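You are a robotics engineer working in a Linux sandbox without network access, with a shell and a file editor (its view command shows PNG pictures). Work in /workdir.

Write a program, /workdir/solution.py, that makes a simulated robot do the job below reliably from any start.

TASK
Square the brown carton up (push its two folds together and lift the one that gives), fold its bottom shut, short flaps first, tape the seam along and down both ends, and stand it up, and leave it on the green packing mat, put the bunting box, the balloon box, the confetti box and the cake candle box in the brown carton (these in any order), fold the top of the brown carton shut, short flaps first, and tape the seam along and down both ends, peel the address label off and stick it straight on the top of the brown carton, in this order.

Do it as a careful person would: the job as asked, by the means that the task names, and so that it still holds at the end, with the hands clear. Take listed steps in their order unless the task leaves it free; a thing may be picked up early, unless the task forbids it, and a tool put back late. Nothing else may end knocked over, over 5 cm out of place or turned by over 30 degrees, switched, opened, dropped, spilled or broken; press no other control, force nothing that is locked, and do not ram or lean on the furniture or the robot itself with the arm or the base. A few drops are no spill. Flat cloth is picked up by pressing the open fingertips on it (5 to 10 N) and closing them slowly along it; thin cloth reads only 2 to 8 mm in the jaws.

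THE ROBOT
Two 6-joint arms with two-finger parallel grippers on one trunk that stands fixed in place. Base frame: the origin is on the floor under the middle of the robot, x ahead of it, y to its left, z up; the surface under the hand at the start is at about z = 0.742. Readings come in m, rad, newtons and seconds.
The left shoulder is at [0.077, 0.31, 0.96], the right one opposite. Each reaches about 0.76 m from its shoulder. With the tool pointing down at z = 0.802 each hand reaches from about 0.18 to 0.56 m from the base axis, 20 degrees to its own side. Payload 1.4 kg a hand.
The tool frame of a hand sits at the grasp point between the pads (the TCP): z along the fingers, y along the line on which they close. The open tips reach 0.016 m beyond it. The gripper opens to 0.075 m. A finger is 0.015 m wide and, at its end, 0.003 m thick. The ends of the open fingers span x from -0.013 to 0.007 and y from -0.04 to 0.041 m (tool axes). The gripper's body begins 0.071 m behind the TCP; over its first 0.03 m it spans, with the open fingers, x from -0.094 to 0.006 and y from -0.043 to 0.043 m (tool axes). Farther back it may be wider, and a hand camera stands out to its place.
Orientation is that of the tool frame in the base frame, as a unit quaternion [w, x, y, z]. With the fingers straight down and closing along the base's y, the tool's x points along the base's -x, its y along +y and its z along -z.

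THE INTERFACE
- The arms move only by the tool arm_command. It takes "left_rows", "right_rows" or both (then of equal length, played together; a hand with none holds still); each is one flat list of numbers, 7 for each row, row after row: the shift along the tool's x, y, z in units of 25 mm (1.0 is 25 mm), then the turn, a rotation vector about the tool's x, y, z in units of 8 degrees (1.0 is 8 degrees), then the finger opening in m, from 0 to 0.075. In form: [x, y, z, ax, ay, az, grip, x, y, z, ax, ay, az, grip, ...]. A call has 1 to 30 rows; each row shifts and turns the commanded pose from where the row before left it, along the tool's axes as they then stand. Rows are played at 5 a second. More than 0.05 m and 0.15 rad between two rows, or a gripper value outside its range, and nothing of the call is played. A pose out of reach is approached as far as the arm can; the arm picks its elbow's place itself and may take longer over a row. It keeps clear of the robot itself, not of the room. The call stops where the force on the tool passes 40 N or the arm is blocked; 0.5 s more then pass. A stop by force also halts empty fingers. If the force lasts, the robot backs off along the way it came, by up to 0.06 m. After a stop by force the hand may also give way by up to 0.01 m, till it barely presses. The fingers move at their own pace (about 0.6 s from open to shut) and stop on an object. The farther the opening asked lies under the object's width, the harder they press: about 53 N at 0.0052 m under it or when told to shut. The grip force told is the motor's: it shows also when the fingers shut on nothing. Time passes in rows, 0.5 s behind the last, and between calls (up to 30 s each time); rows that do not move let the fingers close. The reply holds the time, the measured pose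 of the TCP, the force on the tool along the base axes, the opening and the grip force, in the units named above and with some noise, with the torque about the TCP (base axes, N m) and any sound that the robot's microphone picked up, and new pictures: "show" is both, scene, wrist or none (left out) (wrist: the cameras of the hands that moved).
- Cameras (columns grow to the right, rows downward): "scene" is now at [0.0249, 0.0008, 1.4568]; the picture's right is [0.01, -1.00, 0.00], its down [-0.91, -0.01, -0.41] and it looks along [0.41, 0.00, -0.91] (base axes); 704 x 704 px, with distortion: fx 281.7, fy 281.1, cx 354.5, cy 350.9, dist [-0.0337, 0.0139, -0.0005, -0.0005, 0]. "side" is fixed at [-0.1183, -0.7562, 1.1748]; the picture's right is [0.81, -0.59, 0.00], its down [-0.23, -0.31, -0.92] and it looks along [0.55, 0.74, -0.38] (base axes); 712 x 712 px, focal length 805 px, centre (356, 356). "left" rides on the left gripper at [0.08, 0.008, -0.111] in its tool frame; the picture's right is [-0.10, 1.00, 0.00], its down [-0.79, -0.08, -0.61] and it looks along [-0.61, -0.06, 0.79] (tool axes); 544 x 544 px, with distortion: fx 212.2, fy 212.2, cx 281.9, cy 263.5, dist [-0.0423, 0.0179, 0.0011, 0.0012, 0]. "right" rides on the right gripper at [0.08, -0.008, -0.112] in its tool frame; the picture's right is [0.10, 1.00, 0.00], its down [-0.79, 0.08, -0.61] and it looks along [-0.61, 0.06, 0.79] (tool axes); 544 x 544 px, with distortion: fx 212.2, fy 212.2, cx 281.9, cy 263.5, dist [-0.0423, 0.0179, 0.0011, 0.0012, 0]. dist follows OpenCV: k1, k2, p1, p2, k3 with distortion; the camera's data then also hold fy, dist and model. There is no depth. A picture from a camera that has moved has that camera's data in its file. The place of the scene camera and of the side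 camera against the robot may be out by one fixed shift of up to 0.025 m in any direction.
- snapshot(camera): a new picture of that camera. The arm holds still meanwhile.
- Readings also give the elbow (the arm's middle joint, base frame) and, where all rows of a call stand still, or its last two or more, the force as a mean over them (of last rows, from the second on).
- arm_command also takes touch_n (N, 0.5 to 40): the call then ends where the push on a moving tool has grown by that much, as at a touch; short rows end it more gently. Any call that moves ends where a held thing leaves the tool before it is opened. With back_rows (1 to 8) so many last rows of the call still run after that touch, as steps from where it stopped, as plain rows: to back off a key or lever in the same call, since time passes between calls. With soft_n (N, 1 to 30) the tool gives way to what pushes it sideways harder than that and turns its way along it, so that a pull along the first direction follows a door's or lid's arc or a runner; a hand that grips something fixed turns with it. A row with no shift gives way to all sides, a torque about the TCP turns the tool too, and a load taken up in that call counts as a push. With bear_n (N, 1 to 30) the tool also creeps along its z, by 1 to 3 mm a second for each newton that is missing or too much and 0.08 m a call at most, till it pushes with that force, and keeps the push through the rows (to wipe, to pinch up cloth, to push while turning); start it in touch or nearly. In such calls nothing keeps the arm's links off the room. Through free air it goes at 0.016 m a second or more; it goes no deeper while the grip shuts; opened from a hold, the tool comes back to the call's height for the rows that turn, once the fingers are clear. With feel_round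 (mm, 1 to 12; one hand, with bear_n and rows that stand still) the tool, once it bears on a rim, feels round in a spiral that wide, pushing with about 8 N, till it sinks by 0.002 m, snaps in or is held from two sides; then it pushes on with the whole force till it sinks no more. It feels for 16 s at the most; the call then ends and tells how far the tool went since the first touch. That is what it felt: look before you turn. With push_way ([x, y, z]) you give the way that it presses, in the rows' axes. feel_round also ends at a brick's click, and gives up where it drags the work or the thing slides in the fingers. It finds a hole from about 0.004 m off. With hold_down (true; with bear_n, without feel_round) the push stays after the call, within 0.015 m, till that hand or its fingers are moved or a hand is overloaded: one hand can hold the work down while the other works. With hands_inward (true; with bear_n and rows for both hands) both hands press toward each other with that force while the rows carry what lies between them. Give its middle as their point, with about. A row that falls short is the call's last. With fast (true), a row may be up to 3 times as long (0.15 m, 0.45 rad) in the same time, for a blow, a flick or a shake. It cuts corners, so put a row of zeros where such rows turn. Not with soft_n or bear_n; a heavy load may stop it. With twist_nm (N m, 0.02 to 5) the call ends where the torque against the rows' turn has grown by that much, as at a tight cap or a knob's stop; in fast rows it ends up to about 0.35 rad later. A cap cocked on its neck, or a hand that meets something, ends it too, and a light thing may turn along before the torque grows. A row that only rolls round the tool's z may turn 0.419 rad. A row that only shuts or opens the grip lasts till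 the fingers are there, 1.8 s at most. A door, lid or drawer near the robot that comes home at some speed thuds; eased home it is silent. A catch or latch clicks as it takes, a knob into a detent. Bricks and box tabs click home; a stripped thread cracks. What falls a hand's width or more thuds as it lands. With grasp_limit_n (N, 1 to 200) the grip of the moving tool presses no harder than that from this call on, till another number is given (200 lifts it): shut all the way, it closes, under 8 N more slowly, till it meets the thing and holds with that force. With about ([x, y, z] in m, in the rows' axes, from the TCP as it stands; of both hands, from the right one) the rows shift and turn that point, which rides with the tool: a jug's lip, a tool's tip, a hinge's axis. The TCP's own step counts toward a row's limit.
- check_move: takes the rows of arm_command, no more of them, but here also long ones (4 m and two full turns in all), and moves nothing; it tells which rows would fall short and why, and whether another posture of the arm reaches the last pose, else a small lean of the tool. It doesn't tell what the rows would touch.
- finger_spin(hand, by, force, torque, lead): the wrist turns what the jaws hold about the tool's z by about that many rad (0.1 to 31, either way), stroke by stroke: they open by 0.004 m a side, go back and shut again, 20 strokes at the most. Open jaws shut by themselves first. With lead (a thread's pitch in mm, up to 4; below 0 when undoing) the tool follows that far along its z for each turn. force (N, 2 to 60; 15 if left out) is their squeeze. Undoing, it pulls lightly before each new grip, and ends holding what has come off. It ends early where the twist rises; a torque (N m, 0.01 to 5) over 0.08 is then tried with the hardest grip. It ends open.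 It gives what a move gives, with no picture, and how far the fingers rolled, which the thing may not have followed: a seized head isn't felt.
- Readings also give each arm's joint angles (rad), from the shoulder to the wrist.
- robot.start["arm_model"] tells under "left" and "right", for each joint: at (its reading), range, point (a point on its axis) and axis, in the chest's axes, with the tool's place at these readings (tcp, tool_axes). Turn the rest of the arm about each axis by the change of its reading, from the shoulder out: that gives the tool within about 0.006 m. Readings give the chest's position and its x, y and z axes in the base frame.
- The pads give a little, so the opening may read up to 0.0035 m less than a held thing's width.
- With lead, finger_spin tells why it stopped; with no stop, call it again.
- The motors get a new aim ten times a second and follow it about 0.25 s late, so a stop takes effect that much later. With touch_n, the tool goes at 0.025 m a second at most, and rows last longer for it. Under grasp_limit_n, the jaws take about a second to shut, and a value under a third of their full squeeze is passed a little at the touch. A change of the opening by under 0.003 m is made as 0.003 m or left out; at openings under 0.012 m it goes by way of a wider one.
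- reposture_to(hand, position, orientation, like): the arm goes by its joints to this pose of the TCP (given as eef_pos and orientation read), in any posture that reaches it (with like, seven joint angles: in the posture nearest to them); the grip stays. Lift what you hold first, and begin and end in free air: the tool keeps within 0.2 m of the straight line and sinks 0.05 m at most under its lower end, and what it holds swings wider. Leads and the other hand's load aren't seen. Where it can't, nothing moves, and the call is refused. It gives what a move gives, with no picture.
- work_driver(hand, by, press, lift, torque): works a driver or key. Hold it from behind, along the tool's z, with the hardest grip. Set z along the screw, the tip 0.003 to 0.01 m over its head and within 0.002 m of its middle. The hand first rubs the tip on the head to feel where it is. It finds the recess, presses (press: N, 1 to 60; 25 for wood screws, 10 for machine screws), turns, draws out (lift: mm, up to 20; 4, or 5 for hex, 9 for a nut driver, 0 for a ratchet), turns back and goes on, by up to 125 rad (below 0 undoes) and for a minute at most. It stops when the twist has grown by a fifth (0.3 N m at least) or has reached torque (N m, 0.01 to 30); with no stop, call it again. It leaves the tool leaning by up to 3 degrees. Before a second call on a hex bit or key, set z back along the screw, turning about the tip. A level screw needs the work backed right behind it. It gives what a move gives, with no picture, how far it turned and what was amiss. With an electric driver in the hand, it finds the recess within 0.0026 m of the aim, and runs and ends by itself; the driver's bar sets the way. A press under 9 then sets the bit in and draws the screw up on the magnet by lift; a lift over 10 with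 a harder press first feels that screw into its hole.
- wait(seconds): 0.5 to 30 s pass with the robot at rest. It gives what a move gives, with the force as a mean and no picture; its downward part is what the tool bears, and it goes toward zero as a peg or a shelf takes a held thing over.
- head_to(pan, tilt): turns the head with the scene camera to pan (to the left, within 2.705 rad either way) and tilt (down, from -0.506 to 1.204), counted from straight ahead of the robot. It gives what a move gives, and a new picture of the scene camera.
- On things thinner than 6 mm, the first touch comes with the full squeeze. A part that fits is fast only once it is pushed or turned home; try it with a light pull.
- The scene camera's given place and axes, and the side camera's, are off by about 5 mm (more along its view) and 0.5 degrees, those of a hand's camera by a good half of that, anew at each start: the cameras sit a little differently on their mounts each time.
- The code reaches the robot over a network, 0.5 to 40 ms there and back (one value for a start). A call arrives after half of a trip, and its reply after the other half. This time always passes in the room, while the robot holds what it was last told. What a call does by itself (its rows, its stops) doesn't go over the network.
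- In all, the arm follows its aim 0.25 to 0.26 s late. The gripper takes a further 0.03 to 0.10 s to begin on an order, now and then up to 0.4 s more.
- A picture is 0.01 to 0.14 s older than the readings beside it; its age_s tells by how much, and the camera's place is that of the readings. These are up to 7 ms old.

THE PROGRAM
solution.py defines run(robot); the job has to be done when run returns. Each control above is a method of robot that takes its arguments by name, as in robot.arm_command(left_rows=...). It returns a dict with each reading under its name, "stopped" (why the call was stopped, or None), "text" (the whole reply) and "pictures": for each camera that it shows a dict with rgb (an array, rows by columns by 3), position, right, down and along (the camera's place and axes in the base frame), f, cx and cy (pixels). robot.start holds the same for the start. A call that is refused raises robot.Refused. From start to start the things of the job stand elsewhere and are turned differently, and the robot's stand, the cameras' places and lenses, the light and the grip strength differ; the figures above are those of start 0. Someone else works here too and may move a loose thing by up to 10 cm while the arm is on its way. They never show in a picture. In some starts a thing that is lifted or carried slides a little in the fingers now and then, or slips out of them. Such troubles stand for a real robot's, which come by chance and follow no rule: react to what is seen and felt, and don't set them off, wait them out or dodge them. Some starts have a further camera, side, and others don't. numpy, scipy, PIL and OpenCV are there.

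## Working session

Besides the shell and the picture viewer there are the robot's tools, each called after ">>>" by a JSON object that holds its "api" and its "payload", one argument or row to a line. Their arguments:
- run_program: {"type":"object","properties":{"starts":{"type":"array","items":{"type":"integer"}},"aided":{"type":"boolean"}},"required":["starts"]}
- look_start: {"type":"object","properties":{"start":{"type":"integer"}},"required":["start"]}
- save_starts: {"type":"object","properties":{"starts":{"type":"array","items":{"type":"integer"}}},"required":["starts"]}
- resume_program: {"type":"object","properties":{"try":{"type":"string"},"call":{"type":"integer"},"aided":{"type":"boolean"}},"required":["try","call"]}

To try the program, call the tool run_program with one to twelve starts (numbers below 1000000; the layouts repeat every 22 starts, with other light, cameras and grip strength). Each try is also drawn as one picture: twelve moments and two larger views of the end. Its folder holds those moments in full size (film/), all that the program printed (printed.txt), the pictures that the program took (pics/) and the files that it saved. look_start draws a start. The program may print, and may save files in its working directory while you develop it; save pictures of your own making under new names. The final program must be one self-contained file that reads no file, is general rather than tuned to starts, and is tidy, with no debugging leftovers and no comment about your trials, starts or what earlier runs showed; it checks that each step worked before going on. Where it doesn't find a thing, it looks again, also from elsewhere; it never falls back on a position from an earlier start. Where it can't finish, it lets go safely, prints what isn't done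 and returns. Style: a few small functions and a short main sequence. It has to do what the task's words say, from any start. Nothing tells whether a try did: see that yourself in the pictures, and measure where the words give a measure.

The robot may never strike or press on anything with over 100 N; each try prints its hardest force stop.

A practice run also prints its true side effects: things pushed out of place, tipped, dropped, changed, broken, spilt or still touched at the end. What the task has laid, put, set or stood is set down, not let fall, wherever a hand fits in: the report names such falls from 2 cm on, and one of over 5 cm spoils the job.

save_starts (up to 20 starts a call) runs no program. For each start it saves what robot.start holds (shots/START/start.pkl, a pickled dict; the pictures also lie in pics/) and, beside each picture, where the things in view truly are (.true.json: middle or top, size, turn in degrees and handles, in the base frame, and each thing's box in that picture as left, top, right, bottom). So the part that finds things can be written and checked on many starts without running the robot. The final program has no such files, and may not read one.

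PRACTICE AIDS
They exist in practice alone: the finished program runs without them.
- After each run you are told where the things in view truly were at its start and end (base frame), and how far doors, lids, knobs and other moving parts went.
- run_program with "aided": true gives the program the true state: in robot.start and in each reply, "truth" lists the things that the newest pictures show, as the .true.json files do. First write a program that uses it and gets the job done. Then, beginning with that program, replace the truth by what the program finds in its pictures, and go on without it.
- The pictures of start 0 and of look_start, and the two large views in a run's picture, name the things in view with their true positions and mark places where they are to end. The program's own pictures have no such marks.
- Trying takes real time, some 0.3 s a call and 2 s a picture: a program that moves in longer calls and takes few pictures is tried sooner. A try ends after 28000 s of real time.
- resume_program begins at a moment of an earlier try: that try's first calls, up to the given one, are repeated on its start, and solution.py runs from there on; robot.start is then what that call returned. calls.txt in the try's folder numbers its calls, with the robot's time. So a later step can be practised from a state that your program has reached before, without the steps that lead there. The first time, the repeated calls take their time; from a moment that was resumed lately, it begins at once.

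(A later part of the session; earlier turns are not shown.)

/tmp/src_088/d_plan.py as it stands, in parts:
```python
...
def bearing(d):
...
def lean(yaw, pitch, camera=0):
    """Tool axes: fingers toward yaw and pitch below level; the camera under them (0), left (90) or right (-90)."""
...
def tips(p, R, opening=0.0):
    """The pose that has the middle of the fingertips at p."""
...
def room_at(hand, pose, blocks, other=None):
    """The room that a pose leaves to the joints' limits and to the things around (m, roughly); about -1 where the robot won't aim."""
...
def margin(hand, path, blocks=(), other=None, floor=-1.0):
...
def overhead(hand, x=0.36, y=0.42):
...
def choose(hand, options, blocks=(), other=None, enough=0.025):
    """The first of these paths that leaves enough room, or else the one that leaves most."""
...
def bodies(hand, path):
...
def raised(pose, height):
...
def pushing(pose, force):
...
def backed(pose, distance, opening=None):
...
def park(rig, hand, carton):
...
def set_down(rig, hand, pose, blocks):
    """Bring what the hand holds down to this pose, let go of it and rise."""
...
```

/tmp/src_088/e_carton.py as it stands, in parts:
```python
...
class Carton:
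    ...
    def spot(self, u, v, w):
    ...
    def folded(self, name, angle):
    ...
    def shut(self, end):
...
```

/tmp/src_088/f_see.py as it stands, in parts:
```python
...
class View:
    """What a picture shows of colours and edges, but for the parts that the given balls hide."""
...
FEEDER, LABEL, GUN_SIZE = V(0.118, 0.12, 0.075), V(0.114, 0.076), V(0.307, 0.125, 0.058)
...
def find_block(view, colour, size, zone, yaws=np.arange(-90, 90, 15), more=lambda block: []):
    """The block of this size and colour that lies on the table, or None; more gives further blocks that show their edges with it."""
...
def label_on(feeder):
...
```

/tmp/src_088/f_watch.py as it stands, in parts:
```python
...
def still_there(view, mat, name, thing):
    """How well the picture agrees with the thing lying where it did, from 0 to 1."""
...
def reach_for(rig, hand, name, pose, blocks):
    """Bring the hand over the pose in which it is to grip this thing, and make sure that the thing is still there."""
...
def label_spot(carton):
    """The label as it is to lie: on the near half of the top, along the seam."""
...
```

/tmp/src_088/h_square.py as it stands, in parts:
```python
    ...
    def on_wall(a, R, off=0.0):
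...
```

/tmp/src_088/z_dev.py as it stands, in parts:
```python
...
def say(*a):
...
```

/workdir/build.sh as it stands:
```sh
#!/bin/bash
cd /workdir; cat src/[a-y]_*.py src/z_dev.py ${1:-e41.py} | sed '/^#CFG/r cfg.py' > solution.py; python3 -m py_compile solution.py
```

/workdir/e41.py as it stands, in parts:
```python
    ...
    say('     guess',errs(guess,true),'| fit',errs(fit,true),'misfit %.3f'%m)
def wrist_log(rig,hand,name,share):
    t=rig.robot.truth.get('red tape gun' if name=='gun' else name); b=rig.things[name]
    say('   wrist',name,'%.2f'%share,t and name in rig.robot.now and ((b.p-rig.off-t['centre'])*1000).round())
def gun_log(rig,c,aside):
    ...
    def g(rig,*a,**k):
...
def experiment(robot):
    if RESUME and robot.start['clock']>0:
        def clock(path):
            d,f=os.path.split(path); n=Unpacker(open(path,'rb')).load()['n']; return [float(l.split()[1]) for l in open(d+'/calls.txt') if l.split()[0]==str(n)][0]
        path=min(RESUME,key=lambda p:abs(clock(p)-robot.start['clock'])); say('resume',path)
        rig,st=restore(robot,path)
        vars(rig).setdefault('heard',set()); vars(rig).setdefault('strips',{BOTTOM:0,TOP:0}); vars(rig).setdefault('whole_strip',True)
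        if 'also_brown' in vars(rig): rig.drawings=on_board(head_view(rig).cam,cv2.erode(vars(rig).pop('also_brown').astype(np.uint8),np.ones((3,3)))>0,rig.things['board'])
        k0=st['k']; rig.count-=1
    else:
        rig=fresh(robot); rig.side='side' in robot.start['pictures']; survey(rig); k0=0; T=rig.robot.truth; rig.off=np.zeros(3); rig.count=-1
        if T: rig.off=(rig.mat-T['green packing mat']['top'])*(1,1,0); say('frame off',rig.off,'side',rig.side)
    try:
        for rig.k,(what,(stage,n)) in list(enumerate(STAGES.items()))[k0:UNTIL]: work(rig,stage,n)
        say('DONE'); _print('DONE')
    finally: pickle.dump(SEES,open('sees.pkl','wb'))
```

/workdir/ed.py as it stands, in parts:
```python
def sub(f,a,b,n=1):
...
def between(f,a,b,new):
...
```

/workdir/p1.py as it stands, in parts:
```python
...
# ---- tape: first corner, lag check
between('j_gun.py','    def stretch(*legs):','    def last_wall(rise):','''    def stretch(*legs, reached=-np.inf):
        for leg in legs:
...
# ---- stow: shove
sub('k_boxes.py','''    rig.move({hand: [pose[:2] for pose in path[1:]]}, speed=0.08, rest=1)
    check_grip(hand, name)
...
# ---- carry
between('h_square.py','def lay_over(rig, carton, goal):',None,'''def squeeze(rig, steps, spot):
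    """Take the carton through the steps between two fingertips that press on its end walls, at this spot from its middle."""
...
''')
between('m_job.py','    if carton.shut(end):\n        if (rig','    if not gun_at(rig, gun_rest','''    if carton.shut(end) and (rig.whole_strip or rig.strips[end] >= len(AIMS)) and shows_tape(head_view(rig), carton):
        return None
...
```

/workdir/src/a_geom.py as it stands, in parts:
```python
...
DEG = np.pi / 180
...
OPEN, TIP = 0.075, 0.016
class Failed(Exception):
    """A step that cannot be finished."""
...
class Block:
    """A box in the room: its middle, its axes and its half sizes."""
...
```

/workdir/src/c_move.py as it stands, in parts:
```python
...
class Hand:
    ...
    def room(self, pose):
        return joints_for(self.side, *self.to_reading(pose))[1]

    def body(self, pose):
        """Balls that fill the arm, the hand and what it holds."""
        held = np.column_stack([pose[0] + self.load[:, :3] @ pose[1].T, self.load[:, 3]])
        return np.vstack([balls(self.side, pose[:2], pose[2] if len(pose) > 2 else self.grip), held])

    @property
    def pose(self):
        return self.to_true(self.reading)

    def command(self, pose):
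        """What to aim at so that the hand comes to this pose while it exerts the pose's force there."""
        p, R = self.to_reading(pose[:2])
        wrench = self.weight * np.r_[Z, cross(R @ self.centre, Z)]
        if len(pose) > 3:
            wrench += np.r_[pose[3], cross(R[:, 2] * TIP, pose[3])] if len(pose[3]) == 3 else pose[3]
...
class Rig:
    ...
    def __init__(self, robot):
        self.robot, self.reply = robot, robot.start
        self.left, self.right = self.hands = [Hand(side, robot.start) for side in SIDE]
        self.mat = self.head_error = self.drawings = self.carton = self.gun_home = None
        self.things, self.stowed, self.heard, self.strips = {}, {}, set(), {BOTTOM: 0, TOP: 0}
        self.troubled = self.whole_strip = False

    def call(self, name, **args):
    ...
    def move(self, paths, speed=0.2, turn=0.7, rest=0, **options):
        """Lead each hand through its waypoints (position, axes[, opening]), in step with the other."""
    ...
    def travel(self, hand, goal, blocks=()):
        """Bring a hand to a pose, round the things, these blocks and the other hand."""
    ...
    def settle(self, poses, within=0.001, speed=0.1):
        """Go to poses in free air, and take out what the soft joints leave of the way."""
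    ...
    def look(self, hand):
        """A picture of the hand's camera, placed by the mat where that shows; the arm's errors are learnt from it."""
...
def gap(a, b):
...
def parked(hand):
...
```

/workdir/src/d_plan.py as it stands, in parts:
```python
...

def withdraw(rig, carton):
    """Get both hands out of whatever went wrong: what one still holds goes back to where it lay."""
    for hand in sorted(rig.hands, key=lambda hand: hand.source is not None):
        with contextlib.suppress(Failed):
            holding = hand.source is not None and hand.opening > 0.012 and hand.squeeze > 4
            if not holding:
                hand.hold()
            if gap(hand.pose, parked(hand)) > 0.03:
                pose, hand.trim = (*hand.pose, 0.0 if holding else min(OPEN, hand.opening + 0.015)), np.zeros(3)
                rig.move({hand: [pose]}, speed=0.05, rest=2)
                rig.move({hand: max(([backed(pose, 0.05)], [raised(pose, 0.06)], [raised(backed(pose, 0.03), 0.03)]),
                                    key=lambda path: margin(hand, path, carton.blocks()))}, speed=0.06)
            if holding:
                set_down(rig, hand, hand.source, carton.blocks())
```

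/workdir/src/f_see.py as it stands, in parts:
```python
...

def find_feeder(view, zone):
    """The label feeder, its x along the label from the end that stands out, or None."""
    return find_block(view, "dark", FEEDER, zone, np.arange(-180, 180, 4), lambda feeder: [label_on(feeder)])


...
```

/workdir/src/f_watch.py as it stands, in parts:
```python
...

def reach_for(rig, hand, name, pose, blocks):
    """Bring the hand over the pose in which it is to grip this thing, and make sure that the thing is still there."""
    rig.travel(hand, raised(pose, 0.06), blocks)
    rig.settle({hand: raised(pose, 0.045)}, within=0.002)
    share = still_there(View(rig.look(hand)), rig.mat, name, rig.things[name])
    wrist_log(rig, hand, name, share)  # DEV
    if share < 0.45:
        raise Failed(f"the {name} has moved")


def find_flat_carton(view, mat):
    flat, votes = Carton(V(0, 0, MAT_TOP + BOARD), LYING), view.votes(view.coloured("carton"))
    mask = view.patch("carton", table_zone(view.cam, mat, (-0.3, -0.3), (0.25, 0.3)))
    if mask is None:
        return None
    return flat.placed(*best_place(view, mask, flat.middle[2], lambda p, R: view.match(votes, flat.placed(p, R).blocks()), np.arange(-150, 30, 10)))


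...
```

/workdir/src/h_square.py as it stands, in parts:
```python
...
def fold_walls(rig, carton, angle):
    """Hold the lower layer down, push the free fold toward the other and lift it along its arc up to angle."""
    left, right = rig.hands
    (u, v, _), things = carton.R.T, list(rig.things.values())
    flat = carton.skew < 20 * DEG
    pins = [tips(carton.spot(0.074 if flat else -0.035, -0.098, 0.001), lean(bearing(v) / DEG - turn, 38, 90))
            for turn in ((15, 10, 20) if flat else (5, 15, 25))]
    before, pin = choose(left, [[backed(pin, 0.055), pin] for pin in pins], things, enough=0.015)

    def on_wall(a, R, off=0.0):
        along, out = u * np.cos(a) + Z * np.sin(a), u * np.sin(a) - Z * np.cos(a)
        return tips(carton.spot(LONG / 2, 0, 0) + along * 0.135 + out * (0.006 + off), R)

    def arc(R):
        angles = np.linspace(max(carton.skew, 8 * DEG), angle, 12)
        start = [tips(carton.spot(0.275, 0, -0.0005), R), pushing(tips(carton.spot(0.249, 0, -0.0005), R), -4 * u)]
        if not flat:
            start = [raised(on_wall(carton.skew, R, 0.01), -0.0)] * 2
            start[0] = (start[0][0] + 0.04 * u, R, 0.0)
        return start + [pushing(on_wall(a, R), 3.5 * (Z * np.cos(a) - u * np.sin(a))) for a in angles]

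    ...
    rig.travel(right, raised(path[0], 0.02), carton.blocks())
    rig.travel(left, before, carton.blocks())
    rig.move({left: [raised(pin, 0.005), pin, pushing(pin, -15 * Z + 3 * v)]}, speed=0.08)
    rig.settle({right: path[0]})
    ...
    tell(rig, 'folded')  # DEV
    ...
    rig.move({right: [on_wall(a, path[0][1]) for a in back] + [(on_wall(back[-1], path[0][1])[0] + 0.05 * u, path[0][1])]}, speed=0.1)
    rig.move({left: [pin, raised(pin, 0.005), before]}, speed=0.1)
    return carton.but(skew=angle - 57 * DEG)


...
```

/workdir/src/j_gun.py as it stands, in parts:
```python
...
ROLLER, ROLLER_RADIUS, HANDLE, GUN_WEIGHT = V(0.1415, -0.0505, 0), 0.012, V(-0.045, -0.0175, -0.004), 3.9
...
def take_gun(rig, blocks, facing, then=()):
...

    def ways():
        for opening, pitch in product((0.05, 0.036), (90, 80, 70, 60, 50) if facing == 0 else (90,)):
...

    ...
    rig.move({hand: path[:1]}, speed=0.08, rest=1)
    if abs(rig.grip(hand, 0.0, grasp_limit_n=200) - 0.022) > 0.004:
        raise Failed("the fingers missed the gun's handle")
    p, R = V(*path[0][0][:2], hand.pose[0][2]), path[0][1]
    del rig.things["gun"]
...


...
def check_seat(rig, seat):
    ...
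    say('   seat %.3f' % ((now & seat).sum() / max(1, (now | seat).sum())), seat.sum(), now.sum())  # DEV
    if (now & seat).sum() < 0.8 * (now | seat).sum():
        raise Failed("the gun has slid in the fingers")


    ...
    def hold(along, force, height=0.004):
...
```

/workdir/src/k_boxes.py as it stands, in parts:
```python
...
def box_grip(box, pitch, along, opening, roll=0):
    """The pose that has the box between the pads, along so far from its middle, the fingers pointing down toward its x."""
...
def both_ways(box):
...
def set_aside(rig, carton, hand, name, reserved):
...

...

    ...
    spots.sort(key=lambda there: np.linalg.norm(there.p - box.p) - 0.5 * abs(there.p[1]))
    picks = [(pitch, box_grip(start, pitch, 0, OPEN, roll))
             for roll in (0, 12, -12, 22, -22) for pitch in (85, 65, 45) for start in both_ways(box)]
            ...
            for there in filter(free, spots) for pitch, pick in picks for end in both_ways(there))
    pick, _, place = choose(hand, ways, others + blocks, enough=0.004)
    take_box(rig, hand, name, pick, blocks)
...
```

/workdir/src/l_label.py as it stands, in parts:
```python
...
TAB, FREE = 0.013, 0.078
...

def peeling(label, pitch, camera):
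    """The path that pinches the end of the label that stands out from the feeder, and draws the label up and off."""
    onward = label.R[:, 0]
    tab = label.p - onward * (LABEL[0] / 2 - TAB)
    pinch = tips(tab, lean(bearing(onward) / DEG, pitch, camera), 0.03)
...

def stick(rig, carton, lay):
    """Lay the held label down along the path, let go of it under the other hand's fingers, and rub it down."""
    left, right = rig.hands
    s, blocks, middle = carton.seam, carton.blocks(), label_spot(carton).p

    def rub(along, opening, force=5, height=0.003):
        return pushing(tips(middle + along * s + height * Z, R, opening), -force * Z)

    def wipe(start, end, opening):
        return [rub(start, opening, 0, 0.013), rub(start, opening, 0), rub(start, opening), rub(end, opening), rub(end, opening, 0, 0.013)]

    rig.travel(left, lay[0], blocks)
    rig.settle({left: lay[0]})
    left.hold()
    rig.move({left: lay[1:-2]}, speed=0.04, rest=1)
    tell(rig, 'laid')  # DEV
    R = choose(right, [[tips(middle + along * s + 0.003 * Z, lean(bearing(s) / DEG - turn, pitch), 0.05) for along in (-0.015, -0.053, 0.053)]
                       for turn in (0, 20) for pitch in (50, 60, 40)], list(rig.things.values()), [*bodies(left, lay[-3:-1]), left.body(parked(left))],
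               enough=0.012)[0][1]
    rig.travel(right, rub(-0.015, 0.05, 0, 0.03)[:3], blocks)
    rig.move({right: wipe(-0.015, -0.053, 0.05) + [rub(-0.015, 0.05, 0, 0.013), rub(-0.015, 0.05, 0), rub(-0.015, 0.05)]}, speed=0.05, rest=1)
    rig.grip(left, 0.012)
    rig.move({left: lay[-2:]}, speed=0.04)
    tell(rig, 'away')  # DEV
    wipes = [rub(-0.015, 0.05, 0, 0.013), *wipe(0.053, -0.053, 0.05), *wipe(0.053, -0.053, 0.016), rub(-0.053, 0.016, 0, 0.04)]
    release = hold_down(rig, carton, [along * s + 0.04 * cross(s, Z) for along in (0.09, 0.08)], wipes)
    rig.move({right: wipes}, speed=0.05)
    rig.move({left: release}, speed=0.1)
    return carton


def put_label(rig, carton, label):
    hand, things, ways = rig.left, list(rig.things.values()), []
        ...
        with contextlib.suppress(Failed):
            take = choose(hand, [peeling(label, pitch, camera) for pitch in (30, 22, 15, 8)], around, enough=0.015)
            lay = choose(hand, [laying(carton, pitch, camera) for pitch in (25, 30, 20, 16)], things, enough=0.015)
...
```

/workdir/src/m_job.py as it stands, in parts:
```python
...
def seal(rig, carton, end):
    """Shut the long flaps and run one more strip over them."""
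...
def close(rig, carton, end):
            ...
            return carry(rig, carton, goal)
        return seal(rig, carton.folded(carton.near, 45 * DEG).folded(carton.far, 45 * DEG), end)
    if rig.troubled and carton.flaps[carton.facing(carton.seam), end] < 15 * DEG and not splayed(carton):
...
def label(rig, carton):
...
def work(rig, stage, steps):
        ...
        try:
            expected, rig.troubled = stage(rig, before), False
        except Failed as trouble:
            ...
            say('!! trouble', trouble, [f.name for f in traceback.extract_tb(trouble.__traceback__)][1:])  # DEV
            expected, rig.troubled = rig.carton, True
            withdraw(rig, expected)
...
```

```bash
cd /workdir; cp -r src /tmp/src_ctx16; cat > /tmp/f1.py <<'EOF'
import sys; sys.path.insert(0,'/workdir')
from ed import *
# label
between('l_label.py','def stick(','def put_label(','''def stick(rig, carton, lay):
    """Lay the held label down along the path, let go of it under the other hand's fingers, and press it on all over."""
    left, right = rig.hands
    s, blocks, middle = carton.seam, carton.blocks(), label_spot(carton).p

    def over(along, opening, height):
        return tips(middle + along * s + height * Z, R, opening)

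    def dabs(spots, opening):
        touches = [over(along, opening, 0.003) for along in spots]
        return [pose for touch in touches for pose in (raised(touch, 0.01), touch, *[pushing(touch, -8 * Z)] * 3, raised(touch, 0.01))]

    rig.travel(left, lay[0], blocks)
    rig.settle({left: lay[0]})
    left.hold()
    rig.move({left: lay[1:-2]}, speed=0.04, rest=1)
    tell(rig, 'laid')  # DEV
    R = choose(right, [[tips(middle + along * s + 0.003 * Z, lean(bearing(s) / DEG - turn, pitch), 0.056) for along in (-0.012, -0.05, 0.045)]
                       for turn in (0, 20) for pitch in (50, 60, 40)], list(rig.things.values()), [*bodies(left, lay[-3:-1]), left.body(parked(left))],
               enough=0.012)[0][1]
    rig.travel(right, over(-0.012, 0.056, 0.03), blocks)
    first = dabs((-0.012, -0.031, -0.05), 0.056) + dabs((-0.05, -0.031, -0.012), 0.018)
    rig.move({right: first[:-1]}, speed=0.06)
    rig.grip(left, 0.012)
    rig.move({left: lay[-2:]}, speed=0.04)
    tell(rig, 'away')  # DEV
    rig.travel(left, overhead(left), blocks)
    rig.move({right: first[-1:] + dabs((0.007, 0.026, 0.045), 0.018) + dabs((0.045, 0.026, 0.007), 0.056) + [over(0.007, 0.056, 0.04)]}, speed=0.06)
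    return carton


''')
sub('l_label.py','''def peeling(label, pitch, camera):
    """The path that pinches the end of the label that stands out from the feeder, and draws the label up and off."""
    onward = label.R[:, 0]
    tab = label.p - onward * (LABEL[0] / 2 - TAB)''','''def peeling(label, pitch, camera, deeper):
    """The path that pinches the end of the label that stands out from the feeder, and draws the label up and off."""
    onward = label.R[:, 0]
    tab = label.p - onward * (LABEL[0] / 2 - TAB - deeper)''')
sub('l_label.py','peeling(label, pitch, camera) for','peeling(label, pitch, camera, min(0.005 * rig.peels, 0.009)) for')
sub('l_label.py','''    rig.grip(hand, 0.0, grasp_limit_n=200)
''','''    rig.grip(hand, 0.0, grasp_limit_n=200)
    rig.peels += 1
''')
sub('c_move.py','self.troubled = self.whole_strip = False','self.troubled, self.peels, self.whole_strip = 0, 0, False')
sub('f_see.py','''def find_feeder(view, zone):
    """The label feeder, its x along the label from the end that stands out, or None."""
    return find_block(view, "dark", FEEDER, zone, np.arange(-180, 180, 4), lambda feeder: [label_on(feeder)])
''','''class Feeder(Block):
    """The label feeder: its x runs along the label, from the end that stands out."""

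    def clearance(self, balls):
        return min(super().clearance(balls), label_on(self).clearance(balls) - 0.005)


def find_feeder(view, zone):
    block = find_block(view, "dark", FEEDER, zone, np.arange(-180, 180, 4), lambda feeder: [label_on(feeder)])
    return block and Feeder(block.p, block.R, block.half)
''')
# set_aside
between('k_boxes.py','    picks = [(pitch, box_grip(start, pitch, 0, OPEN, roll))','    pick, _, place =','''    picks = [((pitch, along), box_grip(start, pitch, along, OPEN, roll))
             for roll, along, pitch, start in product((0, 12, -12, 22, -22), (0, 0.018, -0.018), (85, 65, 45), both_ways(box))]
    picks = [(grip, pick) for grip, pick in picks
             if margin(hand, [pick, raised(pick, 0.06), (*pick[:2], 2 * box.half[1])], others + blocks, floor=0.004) > 0.004]
    picks = (picks[5 * rig.troubled % max(len(picks), 1):] + picks)[:3]
    ways = ([pick, *[raised(box_grip(end, *grip, OPEN), height) for height in (0.06, 0.002)]]
            for there in filter(free, spots) for grip, pick in picks for end in both_ways(there))
''')
sub('m_job.py','stage(rig, before), False','stage(rig, before), 0')
sub('m_job.py','rig.carton, True','rig.carton, rig.troubled + 1')
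# gun
between('f_watch.py','def reach_for(','def find_flat_carton','''def reach_for(rig, hand, name, pose, blocks):
    """Bring the hand over the pose in which it is to grip this thing, and tell how far aside its camera sees the thing."""
    rig.travel(hand, raised(pose, 0.06), blocks)
    rig.settle({hand: raised(pose, 0.045)}, within=0.002)
    view, thing = View(rig.look(hand)), rig.things[name]
    shifts = np.arange(-0.012, 0.0121, 0.002)[:, None] * thing.R[:, 1]
    shares = [still_there(view, rig.mat, name, Block(thing.p + shift, thing.R, thing.half)) for shift in shifts]
    wrist_log(rig, hand, name, shares)  # DEV
    if max(shares) < 0.5:
        raise Failed(f"the {name} has moved")
    return shifts[np.argmax(shares)]


''')
between('j_gun.py','    def ways():','    if abs(rig.grip','''    def ways(opening):
        for pitch in (90, 80, 70, 60, 50) if facing == 0 else (90,):
            R = lean(facing, pitch)
            poses = [(g.p + g.R @ (HANDLE - 0.025 * X * (facing == 0)), g.R @ R, opening) for g in (gun, *then)]
            yield [raised(poses[0], 0.06), *poses]

    around = [thing for thing in rig.things.values() if thing is not gun] + blocks
    wide, narrow = (choose(hand, ways(opening), around, enough=0.015)[1:] for opening in (0.05, 0.036))
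    path = wide if margin(hand, wide, around) > min(0.005, margin(hand, narrow, around) - 0.001) else narrow
    pick = (path[0][0] + reach_for(rig, hand, "gun", path[0], blocks), *path[0][1:])
    rig.move({hand: [raised(pick, 0.038), pick]}, speed=0.08, rest=1)
''')
sub('j_gun.py','< 0.8 * (now','< 0.9 * (now')
# withdraw
between('d_plan.py','def withdraw(',None,'''def retreat(rig, hand, opening, blocks):
    """Stop pressing, and go back or up till the hand is clear of these blocks."""
    pose, hand.trim = (*hand.pose, opening), np.zeros(3)
    rig.move({hand: [pose]}, speed=0.05, rest=2)
    for _ in range(3):
        pose = max(backed(pose, 0.05), raised(pose, 0.06), raised(backed(pose, 0.03), 0.03), key=lambda pose: room_at(hand, pose, blocks))
        rig.move({hand: [pose]}, speed=0.06)
        if min(block.clearance(hand.body(pose)) for block in blocks) > 0.02:
            break


def withdraw(rig, carton):
    """Get both hands out of whatever went wrong: what one still holds goes back to where it lay."""
    carton = carton.sprung()
    for hand in sorted(rig.hands, key=lambda hand: hand.source is not None):
        holding = hand.source is not None and hand.opening > 0.012 and hand.squeeze > 4
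        if not holding:
            hand.hold()
        with contextlib.suppress(Failed):
            if gap(hand.pose, parked(hand)) > 0.03:
                retreat(rig, hand, 0.0 if holding else min(OPEN, hand.opening + 0.015), carton.blocks())
        with contextlib.suppress(Failed):
            if holding:
                set_down(rig, hand, hand.source, carton.blocks())
    for hand in rig.hands:
        with contextlib.suppress(Failed):
            park(rig, hand, carton)
''')
sub('e_carton.py','''    @property
    def rigid(self):''','''    def sprung(self):
        """The carton as it stands if the long flaps that were shut on top of it spring up."""
        if abs(self.R[2, 1]) < 0.5 or not self.shut(self.upper):
            return self
        return self.folded(self.near, 45 * DEG).folded(self.far, 45 * DEG)

    @property
    def rigid(self):''')
sub('m_job.py','seal(rig, carton.folded(carton.near, 45 * DEG).folded(carton.far, 45 * DEG), end)','seal(rig, carton.sprung(), end)')
# fold_walls
sub('h_square.py','''    before, pin = choose(left, [[backed(pin, 0.055), pin] for pin in pins], things, enough=0.015)
''','''    before, pin = choose(left, [[backed(pin, 0.055), pin] for pin in pins], things, enough=0.015)
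    way_in = [(pin[0] - 0.032 * v + 0.014 * Z, *pin[1:])] * (not flat) + [raised(pin, 0.005), pin]
''')
sub('h_square.py','rig.move({left: [raised(pin, 0.005), pin, pushing(pin, -15 * Z + 3 * v)]}','rig.move({left: [*way_in, pushing(pin, -15 * Z + 3 * v)]}')
sub('h_square.py','rig.move({left: [pin, raised(pin, 0.005), before]}','rig.move({left: [*way_in[::-1], before]}')
between('h_square.py','        start = [tips(carton.spot(0.275','        return start +','''        if flat:
            start = [tips(carton.spot(0.275, 0, -0.0005), R), pushing(tips(carton.spot(0.249, 0, -0.0005), R), -4 * u)]
        else:
            start = [(on_wall(carton.skew, R, 0.01)[0] + distance * u, R, 0.0) for distance in (0.04, 0)]
''')
sub('/workdir/e41.py',"""def wrist_log(rig,hand,name,share):
    t=rig.robot.truth.get('red tape gun' if name=='gun' else name); b=rig.things[name]
    say('   wrist',name,'%.2f'%share,t and name in rig.robot.now and ((b.p-rig.off-t['centre'])*1000).round())""","""def wrist_log(rig,hand,name,shares):
    t=rig.robot.now.get('red tape gun' if name=='gun' else name); b=rig.things[name]
    say('   wrist',name,'%.2f best %.2f at %d open %.3f'%(shares[6],max(shares),2*(np.argmax(shares)-6),hand.grip),t and ((t['centre']+rig.off-b.p)@b.R*1000).round())""")
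sub('/workdir/e41.py',"vars(rig).setdefault('heard',set());","vars(rig).setdefault('heard',set()); vars(rig).setdefault('peels',0);")
EOF
python3 /tmp/f1.py; cat > cfg.py <<'EOF'
RESUME=['/workdir/runs/090_start24/cp_38.pkl']; STEPS=2
def lab(rig,tag):
    rig.call('snapshot',camera='scene'); t=rig.robot.now.get('address label')
    say(tag,'[%d]'%rig.robot.n,t and {k:v for k,v in t.items() if k not in('name','box','size')})
_tell=tell
def tell(rig,tag='',*a,**k):
    if tag: lab(rig,tag)
    return _tell(rig,tag,*a,**k)
_stick=stick
def stick(rig,c,lay):
    r=_stick(rig,c,lay); lab(rig,'end'); say('spot',label_spot(c).p-rig.off,bearing(c.seam)/DEG); return r
EOF
./build.sh
```

```text
(no output)
```

>>> {"api": "resume_program", "payload": {
  "try": "090_start24",
  "call": 639,
  "aided": true
}}

```text
start 24: the program ran to its end; ended at 1466 s after 35 calls; force stops 0; side effects: none; picture: runs/098_start24/film.png
truly, at the start (base frame, m): brown carton middle [0.521, 0.045, 0.744], turned -110.0 degrees; green packing mat top [0.485, 0.0, 0.742], turned -90.0 degrees; bunting box middle [0.385, 0.276, 0.755], turned -79.0 degrees; brown carton inside top [0.48, 0.061, 0.82], turned -110.0 degrees; balloon box middle [0.341, -0.3, 0.758], turned 180.0 degrees; confetti box middle [0.34, -0.44, 0.757], turned 169.0 degrees; cake candle box middle [0.539, 0.306, 0.751], turned 71.0 degrees; address label middle [0.678, 0.318, 0.816], turned -56.0 degrees; brown carton left bottom flap middle [0.452, 0.103, 0.75], turned to 0.0 degrees (shut 90.0, open 0.0); brown carton front bottom flap middle [0.438, 0.076, 0.744], turned to 0.0 degrees (shut 90.0, open 0.0); brown carton back bottom flap middle [0.386, -0.064, 0.753], turned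 to 0.0 degrees (shut 90.0, open 0.0); brown carton right bottom flap middle [0.379, -0.094, 0.746], turned to -0.0 degrees (shut 90.0, open 0.0); brown carton left wall middle [0.532, 0.073, 0.75], turned to 2.0 degrees (shut 90.0, open 0.0); brown carton back wall middle [0.469, -0.095, 0.753], turned to 178.0 degrees (shut 90.0, open 0.0); brown carton left top flap middle [0.612, 0.044, 0.75], turned to 0.0 degrees (shut 90.0, open 0.0); brown carton front top flap middle [0.605, 0.014, 0.744], turned to 0.0 degrees (shut 90.0, open 0.0)
truly, at the end (base frame, m): brown carton middle [0.541, -0.029, 0.794], turned -75.0 degrees; address label middle [0.439, -0.067, 0.847], turned -165.0 degrees; red tape gun middle [0.49, -0.426, 0.769], turned -85.0 degrees
truly, parts that move: brown carton left bottom flap turns from 90 (shut) to 0 (open) degrees: 0 at the start, 0 to 0 on the way, 0 at the end; brown carton front bottom flap turns from 90 (shut) to 0 (open) degrees: 0 at the start, 0 to 90 on the way, 90 at the end; brown carton back bottom flap turns from 90 (shut) to 0 (open) degrees: 0 at the start, 0 to 90 on the way, 90 at the end; brown carton right bottom flap turns from 90 (shut) to 0 (open) degrees: -0 at the start, -0 to -0 on the way, -0 at the end; brown carton left wall turns from 90 (shut) to 0 (open) degrees: 2 at the start, 2 to 87.4 on the way, 87.4 at the end; brown carton back wall turns from 90 (shut) to 0 (open) degrees: 178 at the start, 92.6 to 178 on the way, 92.6 at the end; brown carton left top flap turns from 90 (shut) to 0 (open) degrees: 0 at the start, 0 to 90 on the way, 90 at the end; brown carton front top flap turns from 90 (shut) to 0 (open) degrees: 0 at the start, 0 to 90.3 on the way, 90.2 at the end
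```

```bash
cd /workdir; cut -c1-260 runs/098_start24/log.txt; cut -c1-200 runs/098_start24/trace.txt | tail -32; ls runs/098_start24/pics | tail -8
```

```text
resume /workdir/runs/090_start24/cp_38.pkl
== cp 38 call 639
   label share 0.00
   label share 1.00
> put_label
   label 0.020 [30. 16.] [-0.533  0.846  0.   ]  | J6@9 0.024
peeled [646] {'centre': [0.686, 0.323, 0.925], 'yaw': -57.0, 'tilt': 61, 'foot_top_z': [0.874, 0.975]}
[648] peeled L [0.642 0.298 0.965] [-0. -0. -0.] R [ 0.2   -0.501  0.988] [ 1. -0.  0.] C [0.541, -0.029, 0.794] y-75.0 t90 bT=90 fB=90 fT=90 lT=90 lwall=87
laid [655] {'centre': [0.438, -0.067, 0.847], 'yaw': -165.0, 'tilt': 0, 'foot_top_z': [0.846, 0.847]}
[657] laid L [ 0.418 -0.006  0.861] [-1. -0.  1.] R [ 0.2   -0.5    0.988] [-1. -0. -0.] C [0.541, -0.029, 0.794] y-75.0 t90 bB=90 bT=90 fB=90 fT=90 lT=90 lwall=87 rT=90 rwall=87
away [663] {'centre': [0.439, -0.067, 0.847], 'yaw': -165.0, 'tilt': 0, 'foot_top_z': [0.846, 0.847]}
[665] away L [0.405 0.037 0.889] [ 1. -1. -1.] R [ 0.436 -0.082  0.861] [-1. -3. 13.] C [0.541, -0.029, 0.794] y-75.0 t90 bB=90 bT=90 fB=90 fT=90 lT=90 lwall=87 rT=90 rwall=87
end [669] {'centre': [0.439, -0.067, 0.847], 'yaw': -165.0, 'tilt': 0, 'foot_top_z': [0.846, 0.847]}
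spot [ 0.436 -0.061  0.847] 104.78488100408231
[673] C [0.541, -0.029, 0.794] y-75.0 t90
     guess d [ 1 -1  0] yaw -0.0 skew 0.0 flaps [] | fit d [ 2 -1  0] yaw -0.0 skew 0.0 flaps [] misfit 0.009
== cp 39 call 673
   label share 1.00
== cp 40 call 674
enough
643 1402s label/put_label/peel rows5 | L tip [634 294 815] f [-1  1  0] o 0.0300 
644 1403s put_label/peel/grip rows2 | L tip [637 295 826] f [-3 -1  5] o 0.0000 
645 1407s label/put_label/peel rows17 | L tip [654 305 957] f [0 0 0] o 0.0000 
646 0s peel/tell/lab snapshot scene 
647 0s peel/tell/tell snapshot side 
648 0s peel/tell/tell snapshot scene 
649 1412s stick/stick/travel rows17 | L tip [424 -43 940] f [-1  0  2] o 0.0000 
650 1413s stick/stick/settle rows2 | L tip [424 -43 940] f [0 0 1] o 0.0000 
651 1414s stick/stick/settle rows2 | L tip [425 -43 936] f [-1  0  1] o 0.0000 
652 1414s stick/stick/settle rows2 | L tip [425 -43 937] f [ 0  0 -1] o 0.0000 
653 1415s stick/stick/settle rows2 | L tip [426 -44 939] f [ 1  0 -2] o 0.0000 
654 1419s put_label/stick/stick rows17 | L tip [422 -21 857] f [-1  0  1] o 0.0000 
655 0s stick/tell/lab snapshot scene 
656 0s stick/tell/tell snapshot side 
657 0s stick/tell/tell snapshot scene 
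658 1424s stick/stick/travel rows18 | R tip [431 -73 875] f [-3 -1  0] o 0.0558 
659 1431s put_label/stick/stick rows30 | R tip [ 443 -109  851] f [-2  0  8] o 0.0178 
660 1436s put_label/stick/stick rows21 | R tip [433 -72 849] f [ 0 -2 14] o 0.0178 
661 1437s stick/stick/grip rows2 | L tip [422 -22 859] f [0 0 1] o 0.0120 
662 1439s put_label/stick/stick rows9 | L tip [409  22 885] f [ 1 -1 -1] o 0.0120 
663 0s stick/tell/lab snapshot scene 
664 0s stick/tell/tell snapshot side 
665 0s stick/tell/tell snapshot scene 
666 1443s stick/stick/travel rows17 | L tip [ 376  417 1188] f [0 1 0] o 0.0000 
667 1450s put_label/stick/stick rows30 | R tip [418 -17 857] f [ 0 -1  0] o 0.0558 
668 1456s put_label/stick/stick rows28 | R tip [428 -54 882] f [0 1 1] o 0.0558 
669 0s put_label/stick/lab snapshot scene 
670 1459s park/travel rows11 | L tip [201 500 974] f [0 0 1] o 0.0000 
671 1463s park/travel rows18 | R tip [ 201 -499  970] f [ 1 -1  1] o 0.0558 
672 0s see/head_view snapshot scene 
673 0s true_carton/tell/tell snapshot side 
674 0s label/head_view snapshot scene 
730_scene.json
730_scene.png
733_scene.json
733_scene.png
734_side.json
734_side.png
735_scene.json
735_scene.png
```

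View /workdir/runs/098_start24/film.png

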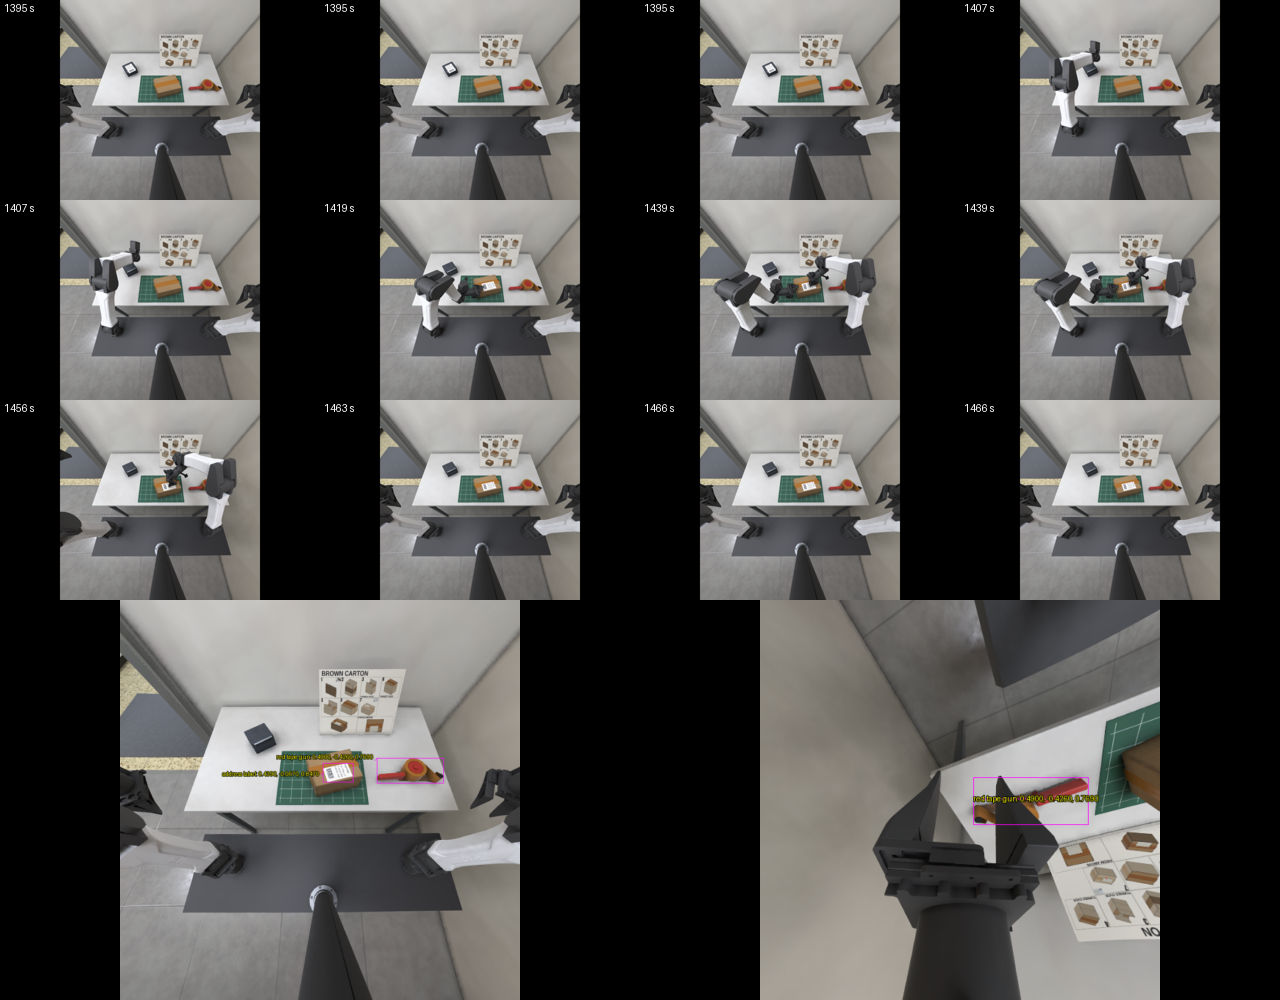

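```bash
cd /workdir; echo 'RESUME=[]' > cfg.py; ./build.sh; timeout 500 python3 k18.py 1 21 2>&1 | tail -20
```

```text
                    ~~~~^^^^^^^^^^^^^^^
  File "/workdir/k18.py", line 14, in one
    while (e:=st(rig,c)) is not None:
              ~~^^^^^^^
  File "<string>", line 2131, in <lambda>
  File "<string>", line 2068, in close
  File "<string>", line 1682, in move_gun
  File "<string>", line 1655, in take_gun
TypeError: unsupported operand type(s) for +: 'float' and 'NoneType'
"""

The above exception was the direct cause of the following exception:

Traceback (most recent call last):
  File "/workdir/k18.py", line 24, in <module>
    for r in p.imap(one,[int(a) for a in sys.argv[1:] if a[0]!='-'] or range(22)): print(r,flush=True)
             ~~~~~~^^^^^^^^^^^^^^^^^^^^^^^^^^^^^^^^^^^^^^^^^^^^^^^^^^^^^^^^^^^^^^
TypeError: unsupported operand type(s) for +: 'float' and 'NoneType'
```

```bash
cd /workdir; grep -n "reach_for" dry.py k18.py; cat k18.py
```

```text
k18.py:4:LAY=pickle.load(open('LAY.pkl','rb')); lib.head_view=lambda r:0; lib.shows_tape=lambda *a:True; lib.shows_label=lambda v,l:(l.p[2]>0.83)==lib.LAB[0]; lib.LAB=[0]; _pe=lib.peel; lib.peel=lambda *a:(_pe(*a),lib.LAB.__setitem__(0,1)); lib.see=lambda rig,c,*a,**k:c; lib.confirm=lambda *a:0; lib.check_grip=lambda *a:0; lib.reach_for=lambda rig,h,n,p,b:rig.travel(h,raised(p,0.06),b)
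from scan import *
import pickle,sys,traceback,time
from multiprocessing import Pool
LAY=pickle.load(open('LAY.pkl','rb')); lib.head_view=lambda r:0; lib.shows_tape=lambda *a:True; lib.shows_label=lambda v,l:(l.p[2]>0.83)==lib.LAB[0]; lib.LAB=[0]; _pe=lib.peel; lib.peel=lambda *a:(_pe(*a),lib.LAB.__setitem__(0,1)); lib.see=lambda rig,c,*a,**k:c; lib.confirm=lambda *a:0; lib.check_grip=lambda *a:0; lib.reach_for=lambda rig,h,n,p,b:rig.travel(h,raised(p,0.06),b)
Dry.routes='-r' in sys.argv
_sd=lib.set_down
def sd(rig,h,p,b): rig.last=p; _sd(rig,h,p,b)
lib.set_down=sd
def one(i):
    lib.LAB[0]=0; d=LAY[i]; rig=Dry(d['mat']); rig.things={k:Block(*b) if k!='gun' else lib.Gun(*b[:2]) for k,b in d['things'].items()}; rig.gun_home=rig.things['gun']; rig.stowed={}; rig.troubled=rig.labelled=False; c=Carton(*d['carton']); out=[]; t0=time.time()
    for what,(st,n) in lib.STAGES.items():
        NOTES.clear(); k=0
        try:
            while (e:=st(rig,c)) is not None:
                c=e; k+=1; assert k<n,what
                for h in rig.hands: park(rig,h,c)
                for nm in BOXES:
                    if nm not in rig.things and nm not in rig.stowed: p,R=rig.last[:2]; rig.things[nm]=Block(V(*p[:2],0.74+BOXES[nm][2]/2),rot(bearing(cross(R[:,1],Z))*Z),BOXES[nm]/2)
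        except Failed as e: out.append('FAIL %s: %s %s %s'%(what,e,[f.name for f in traceback.extract_tb(sys.exc_info()[2])][2:],NOTES[-1:])); break
        bad=[(round(v*1000),t.split(' ')[0]) for v,t in NOTES if v<0.002 and 'label' not in what and not('closing' in what and t.startswith('r:blk') and v>-0.007) and v>-0.5]
        out.append('%d'%k+(' %s'%bad if bad else ''))
    return '%d %s %.0fs '%(i,d['mat'][:2],time.time()-t0)+'; '.join(out)
with Pool(2) as p:
    for r in p.imap(one,[int(a) for a in sys.argv[1:] if a[0]!='-'] or range(22)): print(r,flush=True)
```

```bash
cd /workdir; sed -i 's/lib.reach_for=lambda rig,h,n,p,b:rig.travel(h,raised(p,0.06),b)/lib.reach_for=lambda rig,h,n,p,b:(rig.travel(h,raised(p,0.06),b),np.zeros(3))[1]/; s/rig.troubled=rig.labelled=False/rig.troubled=rig.peels=0/; s/rig.things={k:Block(\*b) if k!=.gun. else/rig.things={k:(lib.Feeder if k=="feeder" else Block)(*b) if k!="gun" else/' k18.py; timeout 560 python3 k18.py 2>&1 | tail -24 | cut -c1-250
```

```text
0 [ 0.435 -0.05 ] 4s 2; 5; 6; 2; 5; 5; 1; 1
1 [0.485 0.   ] 4s 3; 5; 6; 2; 5; 5; 1; 1
2 [0.485 0.   ] 4s 2; 5; 6; 2; 5; 5; 1; 1
3 [0.435 0.1  ] 5s 2; 5; 6; 2; 5; 5; 1; 1
4 [0.585 0.1  ] 5s 4; 5; 6; 2; 5; 5; 1; 1
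5 [0.435 0.   ] 4s 2; 5; 6; 2; 5; 5; 1; 1
6 [ 0.485 -0.05 ] 5s 3; 5; 6; 2; 5; 5; 1; 1
7 [0.435 0.05 ] 5s 2; 5; 6; 2; 5; 5; 1; 1
8 [0.535 0.05 ] 5s 3; 5; 6; 2; 5; 5; 1; 1
9 [ 0.535 -0.05 ] 5s 2; 5; 6; 2; 5; 5; 1; 1
10 [ 0.535 -0.05 ] 5s 3; 5; 6; 2; 5; 5; 1; 1
11 [0.535 0.05 ] 5s 1; 5; 6; 2; 5; 5; 1; 1
12 [0.485 0.1  ] 5s 3; 5; 6; 2; 5; 5; 1; 1
13 [0.485 0.1  ] 5s 3; 5; 6; 2; 5; 5; 1; 1
14 [0.485 0.05 ] 5s 2; 5; 6; 2; 5; 5; 1; 1
15 [0.485 0.05 ] 5s 4; 5; 6; 2; 5; 5; 1; 1
16 [ 0.485 -0.1  ] 5s 3; 5; 6; 2; 5; 5; 1; 1
17 [0.485 0.1  ] 5s 3; 5; 6; 2; 5; 5; 1; 1
18 [0.435 0.   ] 4s 1; 6; 6; 2; 5; 5; 1; 1
19 [ 0.435 -0.05 ] 5s 2; 5; 6; 2; 5; 5; 1; 1
20 [0.485 0.   ] 5s 1; 5; 6; 2; 5; 5; 1; 1
21 [0.485 0.05 ] 5s 2; 5; 6; 2; 5; 5; 1; 1
```

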